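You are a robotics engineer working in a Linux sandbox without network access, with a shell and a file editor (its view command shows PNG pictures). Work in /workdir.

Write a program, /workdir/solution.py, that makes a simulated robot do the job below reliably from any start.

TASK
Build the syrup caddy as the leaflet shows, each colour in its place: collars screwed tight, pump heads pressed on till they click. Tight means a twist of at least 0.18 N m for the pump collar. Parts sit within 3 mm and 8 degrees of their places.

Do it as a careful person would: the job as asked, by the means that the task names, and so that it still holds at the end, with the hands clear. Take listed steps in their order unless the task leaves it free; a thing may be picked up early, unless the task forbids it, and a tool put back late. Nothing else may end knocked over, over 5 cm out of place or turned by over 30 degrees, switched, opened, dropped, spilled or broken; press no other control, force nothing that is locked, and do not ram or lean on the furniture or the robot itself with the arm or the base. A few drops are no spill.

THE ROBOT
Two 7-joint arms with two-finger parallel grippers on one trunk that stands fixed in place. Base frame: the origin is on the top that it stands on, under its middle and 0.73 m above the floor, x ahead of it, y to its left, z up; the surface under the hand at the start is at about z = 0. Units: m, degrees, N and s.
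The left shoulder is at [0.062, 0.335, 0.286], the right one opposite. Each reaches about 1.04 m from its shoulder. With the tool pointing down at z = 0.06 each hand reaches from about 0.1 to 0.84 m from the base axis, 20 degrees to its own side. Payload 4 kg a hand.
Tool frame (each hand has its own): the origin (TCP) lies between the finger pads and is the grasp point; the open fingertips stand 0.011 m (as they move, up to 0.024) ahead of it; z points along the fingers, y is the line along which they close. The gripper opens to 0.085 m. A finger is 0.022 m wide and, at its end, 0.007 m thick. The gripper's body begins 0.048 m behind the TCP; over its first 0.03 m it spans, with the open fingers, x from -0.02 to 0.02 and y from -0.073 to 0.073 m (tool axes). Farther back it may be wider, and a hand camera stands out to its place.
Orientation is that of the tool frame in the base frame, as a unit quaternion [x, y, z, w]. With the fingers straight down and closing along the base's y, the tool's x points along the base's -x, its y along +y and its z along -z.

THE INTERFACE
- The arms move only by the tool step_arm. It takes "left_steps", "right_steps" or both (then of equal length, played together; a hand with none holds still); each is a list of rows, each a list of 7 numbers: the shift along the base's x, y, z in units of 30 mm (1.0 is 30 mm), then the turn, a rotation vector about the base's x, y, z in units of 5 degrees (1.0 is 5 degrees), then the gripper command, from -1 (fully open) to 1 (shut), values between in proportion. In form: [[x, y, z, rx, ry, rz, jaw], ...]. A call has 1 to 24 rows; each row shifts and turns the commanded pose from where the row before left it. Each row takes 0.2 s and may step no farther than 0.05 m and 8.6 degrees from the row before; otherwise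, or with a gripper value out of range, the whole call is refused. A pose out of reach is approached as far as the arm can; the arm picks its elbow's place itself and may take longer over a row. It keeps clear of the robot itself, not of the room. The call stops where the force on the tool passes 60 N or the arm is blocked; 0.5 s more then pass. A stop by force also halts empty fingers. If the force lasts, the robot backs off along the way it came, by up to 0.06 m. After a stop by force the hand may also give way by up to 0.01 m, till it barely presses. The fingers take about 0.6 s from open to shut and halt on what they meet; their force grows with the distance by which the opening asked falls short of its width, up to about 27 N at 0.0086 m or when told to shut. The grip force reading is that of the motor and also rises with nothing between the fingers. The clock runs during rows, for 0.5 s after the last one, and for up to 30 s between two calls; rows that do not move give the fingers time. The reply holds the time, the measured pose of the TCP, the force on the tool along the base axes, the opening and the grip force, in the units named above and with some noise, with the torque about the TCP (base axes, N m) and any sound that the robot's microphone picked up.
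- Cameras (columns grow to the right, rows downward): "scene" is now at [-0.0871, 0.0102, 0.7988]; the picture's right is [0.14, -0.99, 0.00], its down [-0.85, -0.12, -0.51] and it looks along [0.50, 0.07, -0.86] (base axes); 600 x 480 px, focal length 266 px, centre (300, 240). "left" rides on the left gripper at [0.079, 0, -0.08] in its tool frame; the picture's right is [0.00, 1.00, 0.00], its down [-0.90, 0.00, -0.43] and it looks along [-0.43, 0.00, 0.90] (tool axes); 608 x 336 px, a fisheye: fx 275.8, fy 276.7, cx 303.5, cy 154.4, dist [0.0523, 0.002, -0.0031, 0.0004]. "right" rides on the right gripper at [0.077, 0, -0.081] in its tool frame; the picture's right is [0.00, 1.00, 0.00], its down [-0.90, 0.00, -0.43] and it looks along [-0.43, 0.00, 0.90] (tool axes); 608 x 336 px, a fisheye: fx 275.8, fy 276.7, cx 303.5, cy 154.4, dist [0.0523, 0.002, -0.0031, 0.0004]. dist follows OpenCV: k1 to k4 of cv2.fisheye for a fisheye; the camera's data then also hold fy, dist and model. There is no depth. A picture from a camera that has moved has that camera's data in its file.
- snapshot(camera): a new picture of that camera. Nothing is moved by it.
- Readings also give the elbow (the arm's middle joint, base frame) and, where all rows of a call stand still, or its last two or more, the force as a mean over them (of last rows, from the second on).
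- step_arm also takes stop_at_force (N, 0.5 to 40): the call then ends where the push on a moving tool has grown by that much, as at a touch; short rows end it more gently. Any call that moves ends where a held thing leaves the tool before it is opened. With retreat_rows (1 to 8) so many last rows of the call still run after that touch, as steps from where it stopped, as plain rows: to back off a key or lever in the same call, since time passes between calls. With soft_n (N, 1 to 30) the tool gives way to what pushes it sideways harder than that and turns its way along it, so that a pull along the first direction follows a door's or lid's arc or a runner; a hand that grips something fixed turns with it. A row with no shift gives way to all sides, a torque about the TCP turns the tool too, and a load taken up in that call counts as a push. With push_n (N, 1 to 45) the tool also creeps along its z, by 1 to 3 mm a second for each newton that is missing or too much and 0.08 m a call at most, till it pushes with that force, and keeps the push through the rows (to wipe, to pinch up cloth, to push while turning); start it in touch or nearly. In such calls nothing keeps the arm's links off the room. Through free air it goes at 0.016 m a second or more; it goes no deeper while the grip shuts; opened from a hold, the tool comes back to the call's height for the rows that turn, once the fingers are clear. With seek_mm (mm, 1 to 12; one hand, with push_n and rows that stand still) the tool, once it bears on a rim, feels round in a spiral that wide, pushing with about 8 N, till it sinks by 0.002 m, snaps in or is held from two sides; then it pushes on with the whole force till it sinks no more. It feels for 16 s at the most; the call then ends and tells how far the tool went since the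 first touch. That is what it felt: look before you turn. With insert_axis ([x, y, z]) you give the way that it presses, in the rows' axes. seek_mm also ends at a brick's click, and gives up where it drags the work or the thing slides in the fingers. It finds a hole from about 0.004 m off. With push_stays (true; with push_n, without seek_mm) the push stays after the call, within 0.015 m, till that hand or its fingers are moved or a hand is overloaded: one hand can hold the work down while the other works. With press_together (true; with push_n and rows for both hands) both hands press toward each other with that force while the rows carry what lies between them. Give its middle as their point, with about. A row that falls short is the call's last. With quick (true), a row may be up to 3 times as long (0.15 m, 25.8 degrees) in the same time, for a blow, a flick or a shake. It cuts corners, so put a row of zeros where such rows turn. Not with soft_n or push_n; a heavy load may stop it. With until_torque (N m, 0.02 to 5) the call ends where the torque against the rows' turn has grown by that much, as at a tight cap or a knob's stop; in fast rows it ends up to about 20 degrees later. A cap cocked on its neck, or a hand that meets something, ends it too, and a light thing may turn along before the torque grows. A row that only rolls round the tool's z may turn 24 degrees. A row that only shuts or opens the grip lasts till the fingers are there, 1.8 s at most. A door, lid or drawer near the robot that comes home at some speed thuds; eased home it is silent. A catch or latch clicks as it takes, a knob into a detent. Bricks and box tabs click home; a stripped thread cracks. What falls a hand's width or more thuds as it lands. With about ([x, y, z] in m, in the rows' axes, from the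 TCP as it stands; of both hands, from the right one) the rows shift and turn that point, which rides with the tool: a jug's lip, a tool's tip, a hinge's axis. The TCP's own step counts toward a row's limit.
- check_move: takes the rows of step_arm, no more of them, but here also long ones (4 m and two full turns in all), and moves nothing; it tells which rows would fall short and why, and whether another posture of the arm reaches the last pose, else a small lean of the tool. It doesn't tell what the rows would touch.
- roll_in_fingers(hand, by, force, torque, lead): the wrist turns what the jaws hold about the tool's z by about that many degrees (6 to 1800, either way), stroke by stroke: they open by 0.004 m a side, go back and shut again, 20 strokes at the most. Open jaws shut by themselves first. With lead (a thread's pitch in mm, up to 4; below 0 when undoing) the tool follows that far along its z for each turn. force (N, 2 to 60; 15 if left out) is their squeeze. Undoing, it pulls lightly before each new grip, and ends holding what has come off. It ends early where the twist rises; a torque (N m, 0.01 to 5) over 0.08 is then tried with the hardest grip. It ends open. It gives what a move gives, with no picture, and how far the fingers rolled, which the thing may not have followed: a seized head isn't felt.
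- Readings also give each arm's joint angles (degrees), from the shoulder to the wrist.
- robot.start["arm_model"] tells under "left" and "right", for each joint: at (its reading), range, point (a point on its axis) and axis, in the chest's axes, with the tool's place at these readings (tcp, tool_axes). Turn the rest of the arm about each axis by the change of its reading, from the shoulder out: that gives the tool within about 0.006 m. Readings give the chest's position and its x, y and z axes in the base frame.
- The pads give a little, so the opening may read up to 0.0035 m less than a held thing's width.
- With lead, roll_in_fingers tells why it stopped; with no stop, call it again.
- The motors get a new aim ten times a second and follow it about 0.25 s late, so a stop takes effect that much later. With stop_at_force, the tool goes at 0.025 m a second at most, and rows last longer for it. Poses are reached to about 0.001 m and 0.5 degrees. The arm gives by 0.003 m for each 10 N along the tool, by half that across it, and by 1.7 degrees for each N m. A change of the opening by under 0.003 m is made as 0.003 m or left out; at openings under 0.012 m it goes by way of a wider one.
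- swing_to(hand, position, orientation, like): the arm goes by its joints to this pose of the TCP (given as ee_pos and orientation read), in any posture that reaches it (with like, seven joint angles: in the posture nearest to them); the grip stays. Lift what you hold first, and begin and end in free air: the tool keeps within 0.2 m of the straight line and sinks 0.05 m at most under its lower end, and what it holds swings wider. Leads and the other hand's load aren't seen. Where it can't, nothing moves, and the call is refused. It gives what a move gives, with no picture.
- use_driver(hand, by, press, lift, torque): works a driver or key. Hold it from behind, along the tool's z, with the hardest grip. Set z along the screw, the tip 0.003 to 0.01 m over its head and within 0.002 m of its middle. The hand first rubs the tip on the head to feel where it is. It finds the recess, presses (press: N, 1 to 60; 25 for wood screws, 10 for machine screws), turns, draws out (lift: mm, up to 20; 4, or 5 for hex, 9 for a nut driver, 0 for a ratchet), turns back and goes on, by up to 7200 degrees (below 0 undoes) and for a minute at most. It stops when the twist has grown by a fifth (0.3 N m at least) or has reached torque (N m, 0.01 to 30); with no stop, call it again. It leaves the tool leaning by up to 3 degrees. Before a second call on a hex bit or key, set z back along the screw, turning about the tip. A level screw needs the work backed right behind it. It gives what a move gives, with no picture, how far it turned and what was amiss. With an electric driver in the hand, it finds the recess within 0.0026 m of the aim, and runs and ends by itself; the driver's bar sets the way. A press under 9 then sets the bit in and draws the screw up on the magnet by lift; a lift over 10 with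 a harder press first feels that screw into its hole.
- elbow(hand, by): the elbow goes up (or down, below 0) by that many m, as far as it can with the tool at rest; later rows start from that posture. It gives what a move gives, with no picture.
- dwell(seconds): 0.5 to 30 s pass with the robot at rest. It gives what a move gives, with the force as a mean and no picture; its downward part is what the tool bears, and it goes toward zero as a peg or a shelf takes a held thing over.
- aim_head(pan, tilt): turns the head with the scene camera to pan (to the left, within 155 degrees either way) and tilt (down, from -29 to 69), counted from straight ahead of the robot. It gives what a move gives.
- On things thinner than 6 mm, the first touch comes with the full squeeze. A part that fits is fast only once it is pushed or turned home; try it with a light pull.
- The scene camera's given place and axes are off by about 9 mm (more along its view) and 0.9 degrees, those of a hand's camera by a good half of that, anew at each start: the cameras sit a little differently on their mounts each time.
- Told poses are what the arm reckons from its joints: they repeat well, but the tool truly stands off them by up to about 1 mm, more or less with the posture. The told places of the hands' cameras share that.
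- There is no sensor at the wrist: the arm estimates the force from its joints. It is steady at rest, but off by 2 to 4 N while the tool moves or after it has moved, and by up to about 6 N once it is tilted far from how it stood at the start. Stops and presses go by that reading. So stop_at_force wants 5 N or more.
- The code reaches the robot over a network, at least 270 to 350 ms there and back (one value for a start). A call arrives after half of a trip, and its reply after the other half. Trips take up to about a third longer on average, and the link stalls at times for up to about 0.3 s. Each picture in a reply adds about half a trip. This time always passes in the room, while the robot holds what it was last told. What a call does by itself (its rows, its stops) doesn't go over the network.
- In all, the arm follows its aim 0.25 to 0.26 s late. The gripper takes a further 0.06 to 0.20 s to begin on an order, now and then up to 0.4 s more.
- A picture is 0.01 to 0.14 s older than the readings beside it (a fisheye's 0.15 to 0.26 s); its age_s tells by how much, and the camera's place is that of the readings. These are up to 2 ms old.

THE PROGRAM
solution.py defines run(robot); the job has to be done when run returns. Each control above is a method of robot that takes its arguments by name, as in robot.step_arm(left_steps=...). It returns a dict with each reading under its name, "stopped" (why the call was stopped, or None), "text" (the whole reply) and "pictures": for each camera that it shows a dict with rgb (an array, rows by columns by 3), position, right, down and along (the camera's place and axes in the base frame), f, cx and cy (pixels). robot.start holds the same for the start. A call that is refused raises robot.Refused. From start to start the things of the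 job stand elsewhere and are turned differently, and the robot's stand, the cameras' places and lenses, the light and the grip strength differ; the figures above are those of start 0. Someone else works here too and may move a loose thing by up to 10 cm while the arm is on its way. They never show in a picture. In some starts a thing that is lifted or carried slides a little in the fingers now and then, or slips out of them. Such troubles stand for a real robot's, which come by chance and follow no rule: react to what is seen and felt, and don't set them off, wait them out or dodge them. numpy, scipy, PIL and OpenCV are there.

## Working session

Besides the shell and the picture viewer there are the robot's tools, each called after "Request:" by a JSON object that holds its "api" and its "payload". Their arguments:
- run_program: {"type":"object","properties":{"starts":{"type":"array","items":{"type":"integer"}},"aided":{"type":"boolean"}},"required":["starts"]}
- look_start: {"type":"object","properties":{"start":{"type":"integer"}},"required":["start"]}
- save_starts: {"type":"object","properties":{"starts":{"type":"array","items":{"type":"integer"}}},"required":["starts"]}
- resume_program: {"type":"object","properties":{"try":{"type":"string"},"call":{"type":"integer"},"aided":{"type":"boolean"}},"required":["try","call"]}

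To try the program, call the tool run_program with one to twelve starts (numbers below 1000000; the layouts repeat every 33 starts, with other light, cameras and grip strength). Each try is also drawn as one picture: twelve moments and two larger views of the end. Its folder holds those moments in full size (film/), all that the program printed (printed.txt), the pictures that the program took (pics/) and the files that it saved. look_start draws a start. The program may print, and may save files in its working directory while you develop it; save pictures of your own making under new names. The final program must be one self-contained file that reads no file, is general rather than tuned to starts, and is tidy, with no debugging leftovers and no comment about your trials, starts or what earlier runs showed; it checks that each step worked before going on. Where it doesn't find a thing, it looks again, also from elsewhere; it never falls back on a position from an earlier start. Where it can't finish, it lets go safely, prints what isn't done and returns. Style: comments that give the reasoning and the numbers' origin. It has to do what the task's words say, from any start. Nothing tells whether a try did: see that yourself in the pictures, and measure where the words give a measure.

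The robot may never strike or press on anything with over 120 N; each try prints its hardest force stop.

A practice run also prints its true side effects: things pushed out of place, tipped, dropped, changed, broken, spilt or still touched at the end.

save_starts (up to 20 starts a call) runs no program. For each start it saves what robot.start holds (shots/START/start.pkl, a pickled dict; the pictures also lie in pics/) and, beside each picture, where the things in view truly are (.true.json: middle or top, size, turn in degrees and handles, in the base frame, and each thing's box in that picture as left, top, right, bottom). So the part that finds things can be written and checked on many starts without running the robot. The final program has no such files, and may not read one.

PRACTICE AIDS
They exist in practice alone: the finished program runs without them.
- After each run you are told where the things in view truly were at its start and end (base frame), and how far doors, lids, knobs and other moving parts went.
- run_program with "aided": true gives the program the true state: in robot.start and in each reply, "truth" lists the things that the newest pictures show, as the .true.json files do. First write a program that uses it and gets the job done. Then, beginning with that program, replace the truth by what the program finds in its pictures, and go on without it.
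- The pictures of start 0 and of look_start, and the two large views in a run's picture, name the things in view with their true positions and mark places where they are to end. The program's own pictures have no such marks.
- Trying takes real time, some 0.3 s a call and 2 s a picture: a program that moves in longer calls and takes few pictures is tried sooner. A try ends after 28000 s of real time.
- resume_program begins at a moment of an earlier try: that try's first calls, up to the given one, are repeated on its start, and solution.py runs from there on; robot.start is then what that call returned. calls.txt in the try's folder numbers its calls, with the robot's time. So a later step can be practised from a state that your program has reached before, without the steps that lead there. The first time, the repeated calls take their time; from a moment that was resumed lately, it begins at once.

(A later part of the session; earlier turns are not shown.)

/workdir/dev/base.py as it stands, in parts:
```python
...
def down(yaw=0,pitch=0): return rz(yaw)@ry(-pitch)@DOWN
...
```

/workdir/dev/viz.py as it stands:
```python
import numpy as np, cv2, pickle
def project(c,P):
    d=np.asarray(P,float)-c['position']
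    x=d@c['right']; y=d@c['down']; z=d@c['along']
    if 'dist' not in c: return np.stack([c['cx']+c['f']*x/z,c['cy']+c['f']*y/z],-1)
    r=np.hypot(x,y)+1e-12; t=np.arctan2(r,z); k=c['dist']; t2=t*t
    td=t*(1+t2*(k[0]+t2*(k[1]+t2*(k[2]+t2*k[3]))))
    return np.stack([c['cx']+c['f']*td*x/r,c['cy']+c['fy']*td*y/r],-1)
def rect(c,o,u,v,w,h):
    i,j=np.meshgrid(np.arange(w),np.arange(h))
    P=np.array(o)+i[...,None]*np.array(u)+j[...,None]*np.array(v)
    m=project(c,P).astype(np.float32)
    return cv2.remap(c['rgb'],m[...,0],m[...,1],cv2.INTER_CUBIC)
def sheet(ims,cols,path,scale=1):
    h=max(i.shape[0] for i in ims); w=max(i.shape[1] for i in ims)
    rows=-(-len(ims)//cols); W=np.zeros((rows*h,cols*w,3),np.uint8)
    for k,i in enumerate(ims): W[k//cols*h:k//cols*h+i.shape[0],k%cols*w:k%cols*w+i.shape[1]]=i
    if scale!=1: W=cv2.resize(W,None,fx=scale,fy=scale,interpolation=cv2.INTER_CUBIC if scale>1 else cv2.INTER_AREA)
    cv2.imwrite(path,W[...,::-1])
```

Request:
{"api": "run_program", "payload": {"starts": [0], "aided": true}}

```text
start 0: the program ran to its end; ended at 210 s after 81 calls; force stops 0; side effects: none; picture: runs/005_start0/film.png
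truly, at the start (base frame, m): syrup caddy middle [0.337, 0.064, 0.023], turned -99.0 degrees; lime pump bottle middle [0.422, 0.333, 0.062], turned 111.0 degrees; syrup pump middle [0.255, -0.149, 0.078], turned -88.0 degrees; lime name plate middle [0.346, -0.265, 0.027], turned -88.0 degrees; mango pump bottle middle [0.35, 0.461, 0.062], turned 137.0 degrees; syrup pump middle [0.341, -0.146, 0.078], turned -88.0 degrees; mango name plate middle [0.432, -0.262, 0.027], turned -88.0 degrees; ginger pump bottle middle [0.333, 0.299, 0.062], turned -53.0 degrees; syrup pump middle [0.427, -0.143, 0.078], turned -88.0 degrees; ginger name plate middle [0.26, -0.268, 0.027], turned -88.0 degrees; pump collar middle [0.184, 0.306, 0.02], turned 113.0 degrees; pump head middle [0.486, -0.367, 0.012], turned -99.0 degrees; pump collar middle [0.454, -0.008, 0.011], turned -146.0 degrees; pump head middle [0.276, -0.359, 0.012], turned 76.0 degrees; pump collar middle [0.453, 0.127, 0.011], turned -112.0 degrees; pump head middle [0.343, -0.203, 0.021], turned -88.0 degrees
truly, at the end (base frame, m): syrup caddy middle [0.337, 0.064, 0.023], turned -99.0 degrees; lime pump bottle middle [0.422, 0.333, 0.062], turned 111.0 degrees; syrup pump middle [0.255, -0.149, 0.078], turned -88.0 degrees; lime name plate middle [0.346, -0.265, 0.027], turned -88.0 degrees; mango pump bottle middle [0.35, 0.461, 0.062], turned 137.0 degrees; syrup pump middle [0.341, -0.146, 0.078], turned -88.0 degrees; mango name plate middle [0.432, -0.262, 0.027], turned -88.0 degrees; ginger pump bottle middle [0.333, 0.299, 0.062], turned -53.0 degrees; syrup pump middle [0.427, -0.143, 0.078], turned -88.0 degrees; ginger name plate middle [0.26, -0.268, 0.027], turned -88.0 degrees;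 pump collar middle [0.184, 0.306, 0.02], turned 113.0 degrees; pump head middle [0.486, -0.367, 0.012], turned -99.0 degrees; pump collar middle [0.454, -0.008, 0.011], turned -146.0 degrees; pump head middle [0.276, -0.359, 0.012], turned 76.0 degrees; pump collar middle [0.453, 0.127, 0.011], turned -112.0 degrees; pump head middle [0.343, -0.203, 0.021], turned -88.0 degrees
6. -0. 71. -4.] [50. 23.  1. 86. -0. 71. -4.] err [ 0.5  0.1 -0.4] 0.12 fkerr [0.2 0.  0.4] None
swing right [ True] dt 3.9 real 0.8 maxdq 45.0 [ 49.  23.   0.  86.  -0.  71. -49.] [ 50.  23.   1.  86.  -0.  70. -49.] err [ 0.2  0.2 -0.4] 0.32 fkerr [ 0.2 -0.3 -0.1] None
swing right [ True] dt 3.8 real 0.9 maxdq 45.0 [ 50.  23.   0.  86.  -0.  71. -94.] [ 50.  23.   0.  86.  -0.  71. -94.] err [-0.2  0.5  0. ] 0.21 fkerr [-0.3  0.3 -0. ] None
swing right [ True] dt 3.9 real 0.9 maxdq 44.0 [  50.   23.    1.   86.   -0.   71. -139.] [  51.   23.    3.   86.   -1.   71. -138.] err [-0.1  0.4  0.3] 0.16 fkerr [ 0.2 -0.6  0.2] None
swing right [ True] dt 2.9 real 0.6 maxdq 25.0 [  42.   15.    1.  109.  -16.   47. -121.] [  41.   15.   -1.  109.  -16.   46. -121.] err [ 0.4 -0.7 -0.1] 0.27 fkerr [0.7 0.5 0.7] None
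swing right [ True] dt 12.1 real 2.7 maxdq 209.0 [ 77.  20.  -1. 105.  25.  53.  88.] [ 76.  20.  -2. 105.  25.  53.  88.] err [ 0.4  0.4 -0.2] 0.32 fkerr [0.4 0.3 0.4] None
swing right [ True] dt 4.2 real 1.0 maxdq 51.0 [ 41.  43.  -1.  63. -13.  89. 140.] [ 40.  43.  -4.  62. -11.  89. 138.] err [ 0.2 -0.1  0.2] 0.14 fkerr [-0.3  0.2  0.1] None
swing right [ True] dt 6.9 real 1.6 maxdq 104.0 [56. 29. -0. 84.  0. 68. 34.] [55. 29. -0. 84.  0. 68. 35.] err [ 0.3 -0.2  0. ] 0.23 fkerr [ 0.1 -0.4 -0.2] None
swing right [ True] dt 7.3 real 1.8 maxdq 114.0 [  5.   3.   1. 114. -33.  65. -80.] [ 12.   2.   8. 114. -34.  66. -79.] err [0.3 0.  0.3] 0.2 fkerr [0.1 0.3 0.2] None
swing left [ True] dt 4.4 real 1.1 maxdq 64.0 [ 30.   9.  -1. 107.   0.  63. 149.] [ 26.  10.  -6. 107.   1.  63. 148.] err [ 0.  -0.2 -0.6] 0.16 fkerr [-0.   0.6  0. ] None
swing right [ True] dt 2.6 real 0.8 maxdq 30.0 [ 12.   1.   0. 121. -64.  63. -67.] [ 15.   1.   4. 121. -64.  63. -67.] err [-0.7  0.   0.1] 0.31 fkerr [0.4 0.  0.1] None
swing left [ True] dt 6.2 real 1.5 maxdq 89.0 [ 31.   9.  -0. 107.   0.  63.  59.] [ 30.  10.  -2. 107.   0.  63.  59.] err [-0.2 -0.1 -0.6] 0.18 fkerr [0.  0.  0.4] None
left t 196.9 at [0.3599 0.15   0.2505] err [0.1 0.1 1.1] 0.14 F [1.0, -1.2, 1.5] w 0.0296 0.3 q [29.5, 9.5, -1.6, 107.2, 0.4, 63.3, 58.8] pics []
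left t 198.0 at [0.3599 0.15   0.2504] err [ 0.   0.  -0.1] 0.0 F [0.9, -1.1, 1.4] w 0.0296 0.1 q [29.5, 9.5, -1.6, 107.2, 0.4, 63.3, 58.8] pics []
swing left [ True] dt 11.2 real 2.5 maxdq 179.0 [  31.    9.    1.  107.   -0.   63. -121.] [  32.    9.    2.  107.   -0.   63. -120.] err [ 0.1 -0.4 -0.6] 0.23 fkerr [0.5 0.5 0.4] None
```

```bash
cd /workdir; cat runs/005_start0/printed.txt | grep -v '^right_\|^left_' | head -40
```

```text
[23.6, 29.1, -19.7, 80.8, 9.9, 71.8, 135.9] [11.8, 23.3, 48.5, 88.7, -17.9, 76.0, -141.3]
swing left [ True] dt 1.7 real 0.6 maxdq 16.0 [ 41.  16.  -1.  97.   0.  67. 138.] [ 39.  16.  -4.  97.   1.  67. 137.] err [-0.5  0.1 -0.1] 0.2 fkerr [ 0.3  0.1 -0.4] None
time: 1.7
chest position: [0.0001, 0.0002, 0.2859]
chest axes: [[1.0, 0.0, 0.0], [0.0, 1.0, 0.0], [0.0, 0.0, 1.0]]
head pan, tilt: [8.0, 59.6]
swing left [ True] dt 3.9 real 0.9 maxdq 44.0 [41. 16. -0. 97.  0. 67. 93.] [41. 16. -1. 97.  0. 67. 93.] err [ 0.3  0.1 -0.5] 0.28 fkerr [0.4 0.3 0.5] None
swing left [ True] dt 3.9 real 1.0 maxdq 45.0 [42. 16. -0. 97.  0. 67. 48.] [42. 16.  0. 97.  0. 67. 48.] err [-0.1 -0.3 -0.4] 0.16 fkerr [0.3 0.1 0.6] None
swing left [ True] dt 3.9 real 1.0 maxdq 44.0 [42. 16. -0. 97.  0. 67.  3.] [42. 16.  0. 97. -0. 68.  4.] err [-0.1  0.3 -0.2] 0.29 fkerr [ 0.4 -0.   0.2] None
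swing left [ True] dt 3.9 real 1.0 maxdq 45.0 [ 42.  16.   0.  97.  -0.  67. -42.] [ 43.  16.   2.  97.  -1.  67. -41.] err [-0.2  0.2  0. ] 0.2 fkerr [-0.1 -0.2 -0.2] None
swing left [ True] dt 3.9 real 1.0 maxdq 45.0 [ 42.  16.   0.  97.  -0.  67. -87.] [ 43.  16.   2.  97.  -1.  67. -86.] err [ 0.3  0.2 -0.3] 0.32 fkerr [-0.2 -0.5  0.3] None
swing left [ True] dt 3.9 real 1.0 maxdq 45.0 [  42.   16.    1.   97.   -0.   67. -132.] [  44.   16.    4.   97.   -1.   67. -131.] err [ 0.2  0.1 -0.3] 0.3 fkerr [0.4 0.3 0.1] None
swing left [ True] dt 3.2 real 0.8 maxdq 30.0 [  24.    7.    1.  120.  -19.   48. -101.] [  28.    7.    5.  120.  -19.   49. -101.] err [-0.2  0.   0.7] 0.21 fkerr [ 0.5 -0.4  0.4] None
swing left [ True] dt 11.2 real 2.7 maxdq 190.0 [ 71.   6.  -1. 125.  27.  46.  90.] [ 70.   6.  -2. 125.  27.  46.  89.] err [ 0.6 -0.3 -0.2] 0.3 fkerr [-0.3  0.1  0.3] None
swing left [ True] dt 4.7 real 1.1 maxdq 60.0 [ 30.  33.  -1.  82. -10.  83. 151.] [ 28.  33.  -5.  82.  -8.  82. 149.] err [ 0.3  0.3 -0.4] 0.25 fkerr [-0.1  0.2 -0.1] None
swing left [ True] dt 7.6 real 1.8 maxdq 118.0 [56. 30. -0. 85.  9. 77. 31.] [55. 31. -2. 85.  9. 77. 31.] err [ 0.2  0.2 -0.1] 0.38 fkerr [-0.2  0.2 -0.2] None
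swing left [ True] dt 4.1 real 1.0 maxdq 46.0 [ 43.  20.  -1. 110.   0.  50.  77.] [ 42.  20.  -1. 110.  -0.  50.  77.] err [-0.2  0.2 -0.2] 0.36 fkerr [-0.4  0.3 -0.1] None
swing left [ True] dt 5.2 real 1.3 maxdq 72.0 [ 32.  36.  -2.  95.  -8.  62. 151.] [ 30.  36.  -5.  95.  -6.  61. 149.] err [-0.2  0.4 -0.4] 0.26 fkerr [ 0.2 -0.   0.1] None
swing left [ True] dt 2.5 real 0.7 maxdq 20.0 [ 41.  16.  -1.  97.   0.  67. 138.] [ 38.  16.  -5.  97.   2.  67. 137.] err [-0.1  0.4  0.5] 0.26 fkerr [-0.3  0.5 -0.1] None
left hand would fall short: row 1 (row 1: joint 4 at its end (1 is at the shoulder); short by 0.071 m and 0.0 degrees; no clear posture reaches the last pose from here; it does with the tool turned by [-21.0, 21.0, 0.0] degrees about the base axes) ['stopped', 'text', 'left hand would fall short', 'truth', 'pictures']
every row is in reach ['stopped', 'text', 'every row is in reach', 'truth', 'pictures']
swing left [ True] dt 3.4 real 0.8 maxdq 24.0 [  5.   0.  -1. 120.   0.  60. 154.] [ 13.   0.   7. 120.   0.  60. 154.] err [-0.1  0.2  0. ] 0.04 fkerr [ 0.   0.4 -0. ] None
swing left [ True] dt 2.0 real 0.6 maxdq 18.0 [ 11.  -2.  -1. 132.   8.  42. 142.] [ 16.  -2.   3. 132.   8.  42. 141.] err [ 0.  -0.4 -0.3] 0.29 fkerr [0.3 0.3 0.3] None
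swing left [ True] dt 2.6 real 0.7 maxdq 18.0 [  5.   0.  -1. 120.   0.  60. 154.] [ 13.   0.   7. 120.   0.  60. 154.] err [-0.2  0.   0.2] 0.25 fkerr [-0.3  0.1 -0.2] None
swing left [ True] dt 4.6 real 1.2 maxdq 70.0 [  6.   0.  -1. 120.   0.  60.  84.] [ 13.   0.   7. 120.  -0.  60.  84.] err [ 0.1  0.1 -0.3] 0.16 fkerr [-0.4  0.  -0.2] None
swing left [ True] dt 2.0 real 0.6 maxdq 18.0 [ 17.   6.  -0. 123.  12.  54.  65.] [ 19.   6.   2. 124.  12.  54.  66.] err [-0.6 -0.2  0. ] 0.13 fkerr [0.3 0.1 0.1] None
swing left [ True] dt 2.6 real 0.6 maxdq 18.0 [  6.   0.  -1. 120.   0.  60.  84.] [ 12.   0.   6. 120.   0.  60.  83.] err [-0.3 -0.3 -0.2] 0.3 fkerr [0.2 0.3 0.2] None
swing left [ True] dt 10.0 real 2.4 maxdq 180.0 [  7.   0.   1. 120.   0.  60. -96.] [ 12.   0.   5. 120.   0.  60. -96.] err [ 0.  -0.2 -0.5] 0.23 fkerr [0.3 0.2 0.5] None
swing left [ True] dt 1.6 real 0.5 maxdq 8.0 [  10.    4.    1.  124.   -0.   51. -100.] [ 13.   4.   4. 124.  -0.  52. -99.] err [-0.4 -0.2 -0.3] 0.41 fkerr [-0.   0.3 -0.3] None
swing left [ True] dt 2.0 real 0.5 maxdq 8.0 [  7.   0.   1. 120.   0.  60. -96.] [ 11.   0.   5. 120.   0.  60. -96.] err [ 0.  -0.1 -0.1] 0.23 fkerr [0.2 0.1 0.1] None
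swing left [ True] dt 5.7 real 1.4 maxdq 90.0 [  6.   0.   0. 120.   0.  60.  -6.] [ 10.   0.   4. 120.   0.  60.  -6.] err [-0.2 -0.1  0. ] 0.41 fkerr [-0.2  0.2 -0. ] None
swing left [ True] dt 1.6 real 0.5 maxdq 9.0 [  7.   2.   0. 127.   0.  51.  -7.] [ 10.   2.   4. 127.  -0.  51.  -7.] err [-0.1 -0.2 -0.7] 0.43 fkerr [-0.6  0.1  0.2] None
swing left [ True] dt 2.0 real 0.5 maxdq 9.0 [  6.   0.   0. 120.   0.  60.  -6.] [ 10.   0.   4. 120.   0.  60.  -6.] err [ 0.3 -0.2 -0.1] 0.36 fkerr [0.6 0.6 0.1] None
swing left [ True] dt 5.7 real 1.3 maxdq 91.0 [  5.  -1.  -0. 100.  -0.  81.  85.] [ 10.  -2.   5. 100.   0.  81.  84.] err [ 0.1 -0.2 -0.1] 0.47 fkerr [0.2 0.7 0.1] None
swing right [ True] dt 13.4 real 3.1 maxdq 247.0 [ 14.   2.  -1. 106.   0.  72. 105.] [ 14.   2.  -1. 106.  -0.  72. 106.] err [ 0.1  0.  -0.2] 0.38 fkerr [-0.1 -0.4  0. ] None
swing right [ True] dt 2.6 real 0.8 maxdq 34.0 [ 49.  23.  -1.  86.   0.  71. 121.] [ 48.  23.  -2.  86.   1.  71. 120.] err [-0.5  0.  -0.4] 0.21 fkerr [-0.1  0.6  0.4] None
swing right [ True] dt 3.5 real 0.8 maxdq 35.0 [49. 23. -0. 86.  0. 71. 86.] [48. 23. -2. 86.  1. 71. 85.] err [-0.1 -0.1  0. ] 0.21 fkerr [0.4 0.3 0.2] None
swing right [ True] dt 3.9 real 0.9 maxdq 44.0 [49. 23. -0. 86.  0. 71. 41.] [48. 23. -2. 86.  0. 71. 40.] err [ 0.  -0.2 -0.4] 0.18 fkerr [-0.2  0.6  0.1] None
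swing right [ True] dt 3.9 real 0.9 maxdq 44.0 [49. 23.  0. 86. -0. 71. -4.] [50. 23.  1. 86. -0. 71. -4.] err [ 0.5  0.1 -0.4] 0.12 fkerr [0.2 0.  0.4] None
swing right [ True] dt 3.9 real 0.8 maxdq 45.0 [ 49.  23.   0.  86.  -0.  71. -49.] [ 50.  23.   1.  86.  -0.  70. -49.] err [ 0.2  0.2 -0.4] 0.32 fkerr [ 0.2 -0.3 -0.1] None
```

```bash
cd /workdir; cat > dev/cal.py <<'E'
import sys; sys.path.insert(0,'/workdir/dev')
from viz import *
from scipy.spatial.transform import Rotation as Rot
from scipy.optimize import least_squares
import itertools,time
def rays(c,uv):
    x=(uv[...,0]-c['cx'])/c['f']; y=(uv[...,1]-c['cy'])/c['fy']; td=np.hypot(x,y)+1e-12; t=td.copy(); k=c['dist']
    for _ in range(8):
        t2=t*t; t=td/(1+t2*(k[0]+t2*(k[1]+t2*(k[2]+t2*k[3]))))
    return np.stack([np.sin(t)*x/td,np.sin(t)*y/td,np.cos(t)],-1)
def camR(c): return Rot.from_matrix(np.array([c['right'],c['down'],c['along']]).T).as_matrix()
def calib(S,verbose=True):
    sift=cv2.SIFT_create(contrastThreshold=0.012,enable_precise_upscale=True)
    F=[]
    for c in S:
        g=cv2.cvtColor(c['rgb'],cv2.COLOR_RGB2GRAY)
        k,d=sift.detectAndCompute(g,None); uv=np.array([p.pt for p in k]); d=np.sqrt(d/d.sum(1,keepdims=True))
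        F.append((rays(c,uv),d,uv))
    I=[];A=[];B=[]
    for i,j in itertools.combinations(range(len(S)),2):
        m=cv2.BFMatcher().knnMatch(F[i][1],F[j][1],k=2)
        for a,b in m:
            if a.distance<0.8*b.distance and np.linalg.norm(F[i][2][a.queryIdx]-F[j][2][a.trainIdx])>3: I.append((i,j)); A.append(F[i][0][a.queryIdx]); B.append(F[j][0][a.trainIdx])
    I=np.array(I);A=np.array(A);B=np.array(B)
    Rs=np.array([camR(c) for c in S]); Ps=np.array([c['position'] for c in S])
    def geo(x):
        R=Rs@Rot.from_rotvec(x[3:6]).as_matrix(); P=Ps+Rs@x[:3]
        a=np.einsum('nij,nj->ni',R[I[:,0]],A); b=np.einsum('nij,nj->ni',R[I[:,1]],B); t=P[I[:,1]]-P[I[:,0]]
        n=np.cross(a,b); nn=(n*n).sum(1); da=(np.cross(t,b)*n).sum(1)/nn; db=(np.cross(t,a)*n).sum(1)/nn
        e=(t*n).sum(1)/np.sqrt(nn)/np.hypot(da,db)*276
        return e,da,db,(P[I[:,0]]+a*da[:,None]+P[I[:,1]]+b*db[:,None])/2,np.sqrt(nn)
    x=np.zeros(6)
    for gate in (12,4,1.5):
        e,da,db,X,s=geo(x); ok=(abs(e)<gate)&(da>.1)&(db>.1)&(da<.8)&(db<.8)&(s>.1)
        r=least_squares(lambda x:geo(x)[0][ok],x,loss='cauchy',f_scale=gate/4,x_scale=1e-3); x=r.x
    e,da,db,X,s=geo(x)
    sd=np.sqrt(np.diag(np.linalg.inv(r.jac.T@r.jac)))*e[ok].std()
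    if verbose:
        z=X[ok,2]; t=(abs(z)<.005)&(s[ok]>.3)
        print(len(I),ok.sum(),'rms',e[ok].std().round(2),'mm',(x[:3]*1000).round(2),'deg',np.degrees(x[3:]).round(2),'sd',(sd*1000).round(2),'table z',t.sum(),np.median(z[t])*1000)
    return x,X[ok]
def fixed(c,x):
    R=camR(c); c=dict(c); c['position']=c['position']+R@x[:3]; R=R@Rot.from_rotvec(x[3:]).as_matrix()
    c['right'],c['down'],c['along']=R.T; return c
if __name__=='__main__':
    S=pickle.load(open('/workdir/runs/005_start0/shots.pkl','rb'))
    out={}
    for h in('left','right'):
        C=[s for s in S if s['cam']==h and s['tag']=='cal']
        t=time.time(); out[h],X=calib(C); print(time.time()-t)
        calib(C[:7]); calib(C[7:]); calib(C[::2]); calib(C[1::2]); calib([C[i] for i in (0,2,6,8,9)])
        L=X[(X[:,0]>.49)&(X[:,0]<.65)&(X[:,2]>.02)&(X[:,1]>-.14)&(X[:,1]<.27)]
        A=np.c_[L[:,1],L[:,2],np.ones(len(L))]; r=least_squares(lambda p:A@p-L[:,0],[0,.4,.5],loss='cauchy',f_scale=.002); print('leaflet',len(L),r.x,np.degrees(np.arctan(r.x[1])))
    pickle.dump(out,open('/workdir/tmp/cal0.pkl','wb'))
E
python3 dev/cal.py
```

```text
15962 7265 rms 0.43 mm [0.26 9.09 5.61] deg [-0.    0.26  0.37] sd [0.07 0.08 0.16 0.15 0.27 0.47] table z 99 1.0431186389023572
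7.089638948440552
4985 465 rms 0.42 mm [  13.49   17.17 -143.64] deg [-0.02 -2.31  5.7 ] sd [ 22.66  19.84  85.54   0.75  75.08 156.79] table z 6 -2.141213402916092
2802 1161 rms 0.44 mm [0.21 8.5  7.47] deg [-0.02  0.3   0.32] sd [0.17 0.15 0.37 0.31 0.67 0.99] table z 29 0.7417854443500099
4241 2186 rms 0.43 mm [0.19 9.26 5.73] deg [0.02 0.3  0.25] sd [0.14 0.14 0.34 0.24 0.56 0.96] table z 39 0.4546760921184112
2932 1217 rms 0.44 mm [0.44 8.55 5.95] deg [-0.08  0.21  0.52] sd [0.18 0.22 0.41 0.37 0.8  1.53] table z 15 2.8780281587380827
2827 1543 rms 0.4 mm [0.21 9.39 5.61] deg [0.05 0.28 0.33] sd [0.14 0.16 0.42 0.3  0.45 0.73] table z 22 1.085203549472502
leaflet 4940 [-0.00095223  0.57492977  0.49480627] 29.89587754211579
8700 3859 rms 0.43 mm [ 1.99 -0.85 -6.06] deg [-0.76  0.31 -0.64] sd [0.1  0.11 0.23 0.21 0.32 0.54] table z 69 1.5824853172754227
4.109684944152832
3443 1406 rms 0.47 mm [ 18.    15.38 -76.3 ] deg [-0.74 -3.75  7.72] sd [ 6.74 13.36 30.66  0.42 29.57 60.8 ] table z 33 -0.3852291162557697
954 439 rms 0.42 mm [ 1.09 -5.73 25.49] deg [-0.85  0.49 -0.91] sd [ 0.39  4.88 35.6   0.64  1.4   1.98] table z 9 2.9319928900271854
2339 1162 rms 0.41 mm [ 2.24 -1.8  -2.77] deg [-0.67  0.25 -0.56] sd [0.15 0.29 0.75 0.35 0.51 0.86] table z 39 -0.6864349056877883
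1454 573 rms 0.46 mm [ 2.01 -1.   -7.06] deg [-0.79  0.3  -0.57] sd [0.25 0.29 0.69 0.53 0.92 1.48] table z 11 1.2253506537738545
1873 820 rms 0.4 mm [ 1.54 -0.8  -6.04] deg [-0.69  0.44 -0.9 ] sd [0.2  0.18 0.4  0.42 0.6  0.96] table z 20 1.5818367458238225
leaflet 2393 [-0.00072557  0.57103943  0.49587111] 29.728070548602563
```

```bash
cd /workdir; cat >> dev/viz.py <<'E'
def load(run,calf=None):
    from cal import fixed
    S=pickle.load(open(f'/workdir/runs/{run}/shots.pkl','rb'))
    if calf:
        cal=pickle.load(open(calf,'rb')); S=[fixed(s,cal[s['cam']]) for s in S]
    return S
def ortho(c,o,u,v,ur,vr,res=0.0002,grid=10,gain=1.3):
    """rectified picture on plane o+a*u+b*v, a in ur (mm) to the right, b in vr (mm) upward, with ticks"""
    u=np.array(u,float);v=np.array(v,float); k=0.001/res
    w=int((ur[1]-ur[0])*k); h=int((vr[1]-vr[0])*k)
    im=rect(c,np.array(o)+u*ur[0]/1000+v*vr[1]/1000,u*res,-v*res,w,h)
    im=np.clip(255*(im/255.*gain)**.8,0,255).astype(np.uint8); ov=im.copy()
    for a in range(int(np.ceil(ur[0]/grid))*grid,int(ur[1]),grid):
        x=int(round((a-ur[0])*k)); cv2.line(ov,(x,0),(x,h),(0,255,255),1); cv2.putText(im,str(a),(x+1,10),0,.35,(255,255,0))
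    for b in range(int(np.ceil(vr[0]/grid))*grid,int(vr[1]),grid):
        y=int(round((vr[1]-b)*k)); cv2.line(ov,(0,y),(w,y),(0,255,255),1); cv2.putText(im,str(b),(1,y-1),0,.35,(255,255,0))
    return cv2.addWeighted(im,.7,ov,.3,0)
E
python3 - <<'E'
import sys; sys.path.insert(0,'/workdir/dev')
from viz import *
S=load('005_start0','/workdir/tmp/cal0.pkl')
H=[s for s in S if s['tag']=='hand']
from scipy.spatial.transform import Rotation as Rot
ims=[]
for s in H:
    p=np.array(s['read']['left_ee_pos']); R=Rot.from_quat(s['read']['left_orientation']).as_matrix()
    u=R[:,0] if abs(R[0,0])>.5 else R[:,1]
    ims.append(ortho(s,p,u,-R[:,2],(-110,110),(-30,240),res=.0005,grid=20))
sheet(ims,4,'tmp/a.png')
S4=load('004_start0','/workdir/tmp/cal0.pkl')
a=np.radians(-99); u=[np.cos(a),np.sin(a),0]; v=[-np.sin(a),np.cos(a),0]
sheet([ortho(S4[9],[.337,.064,z],u,v,(-145,145),(-65,65),res=.00025) for z in (.045,.012)],1,'tmp/b.png')
E
```

```text
Traceback (most recent call last):
  File "<stdin>", line 8, in <module>
KeyError: 'left_ee_pos'
```

View /workdir/tmp/a.png

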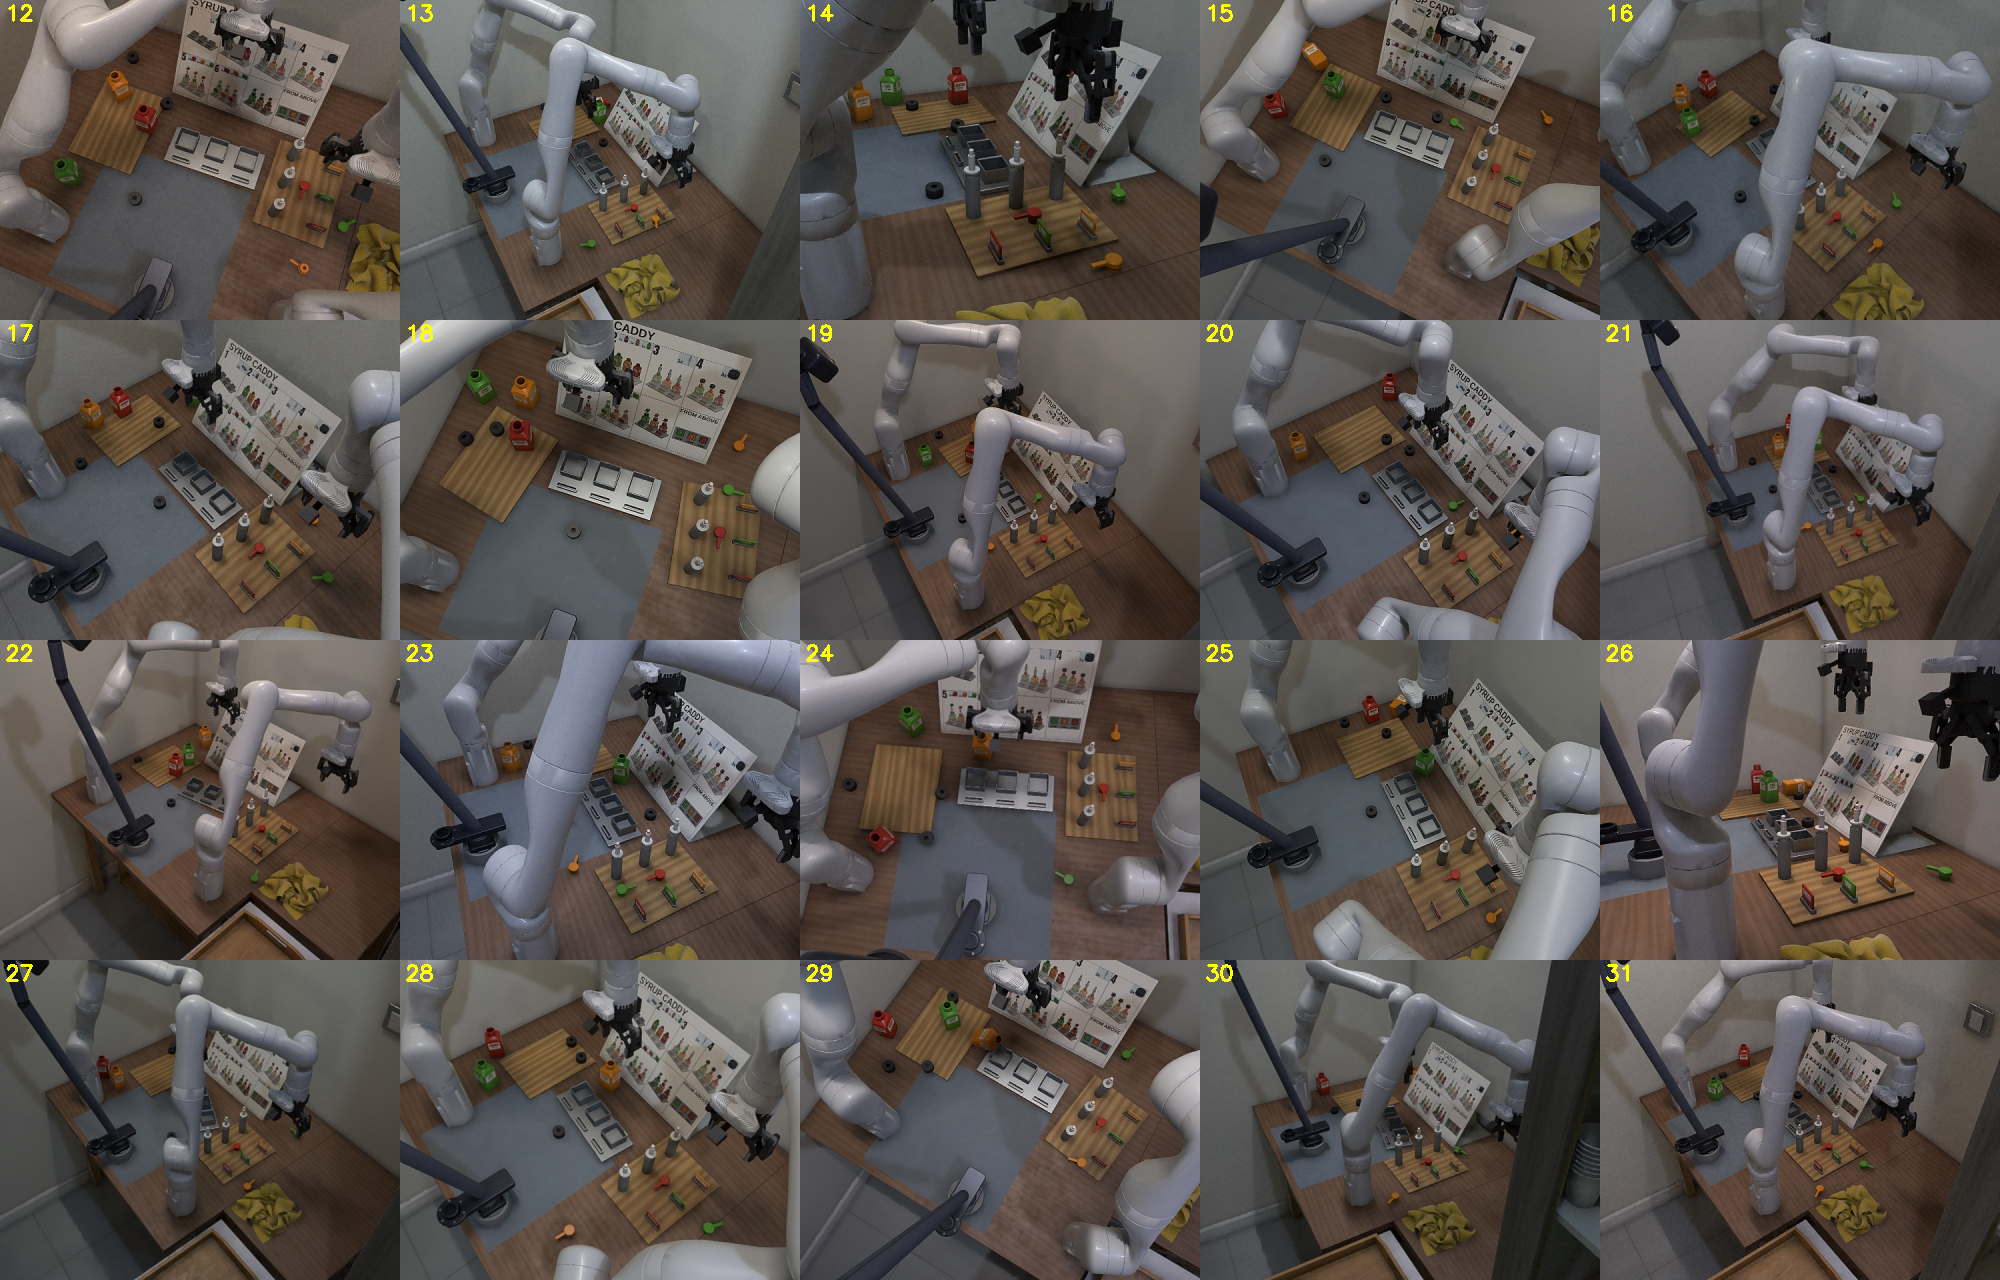

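View /workdir/tmp/b.png

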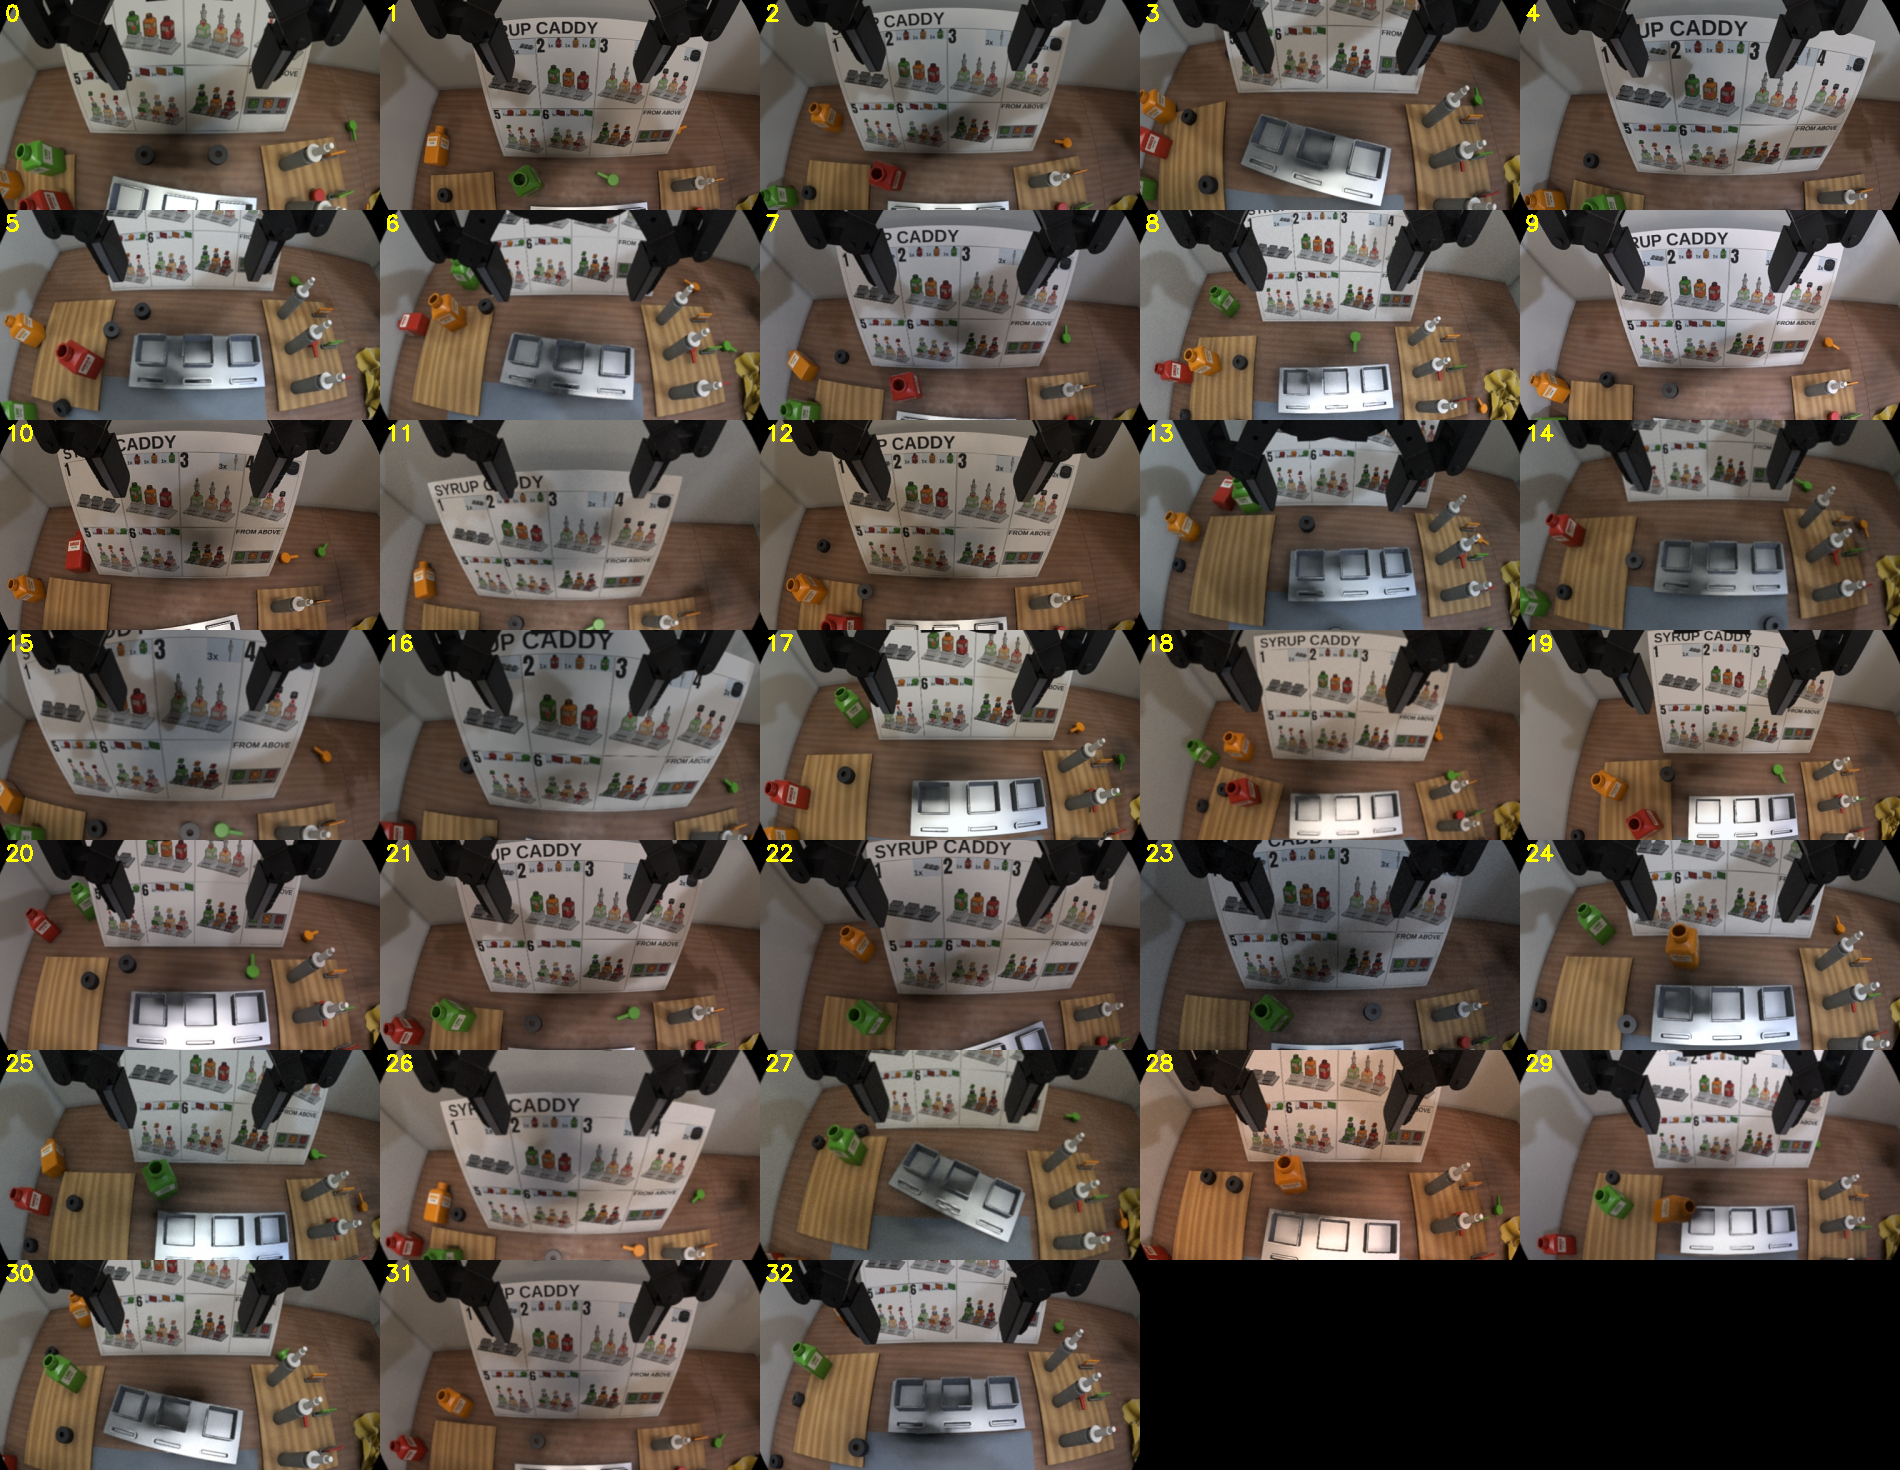

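```bash
cd /workdir; rm -f tmp/*.png; python3 - <<'E'
import sys; sys.path.insert(0,'/workdir/dev')
from viz import *
from base import down
S=load('005_start0','/workdir/tmp/cal0.pkl')
H=[s for s in S if s['tag']=='hand']
print(H[0]['read'])
ims=[]
for s,y in zip(H,(0,90,90,-90)):
    p=np.array([.36,.15,.25]); R=down(y)
    u=R[:,0] if abs(R[0,0])>.5 else R[:,1]
    ims.append(ortho(s,p,u,-R[:,2],(-110,110),(-30,240),res=.0006,grid=20))
sheet(ims,4,'tmp/a.png')
S4=load('004_start0','/workdir/tmp/cal0.pkl')
a=np.radians(-99); u=[np.cos(a),np.sin(a),0]; v=[-np.sin(a),np.cos(a),0]
sheet([ortho(S4[9],[.337,.064,z],u,v,(-145,145),(-65,65),res=.00025) for z in (.045,.012)],1,'tmp/b.png')
E
```

```text
{'stopped': None, 'text': 'taken', 'taken': ''}
```

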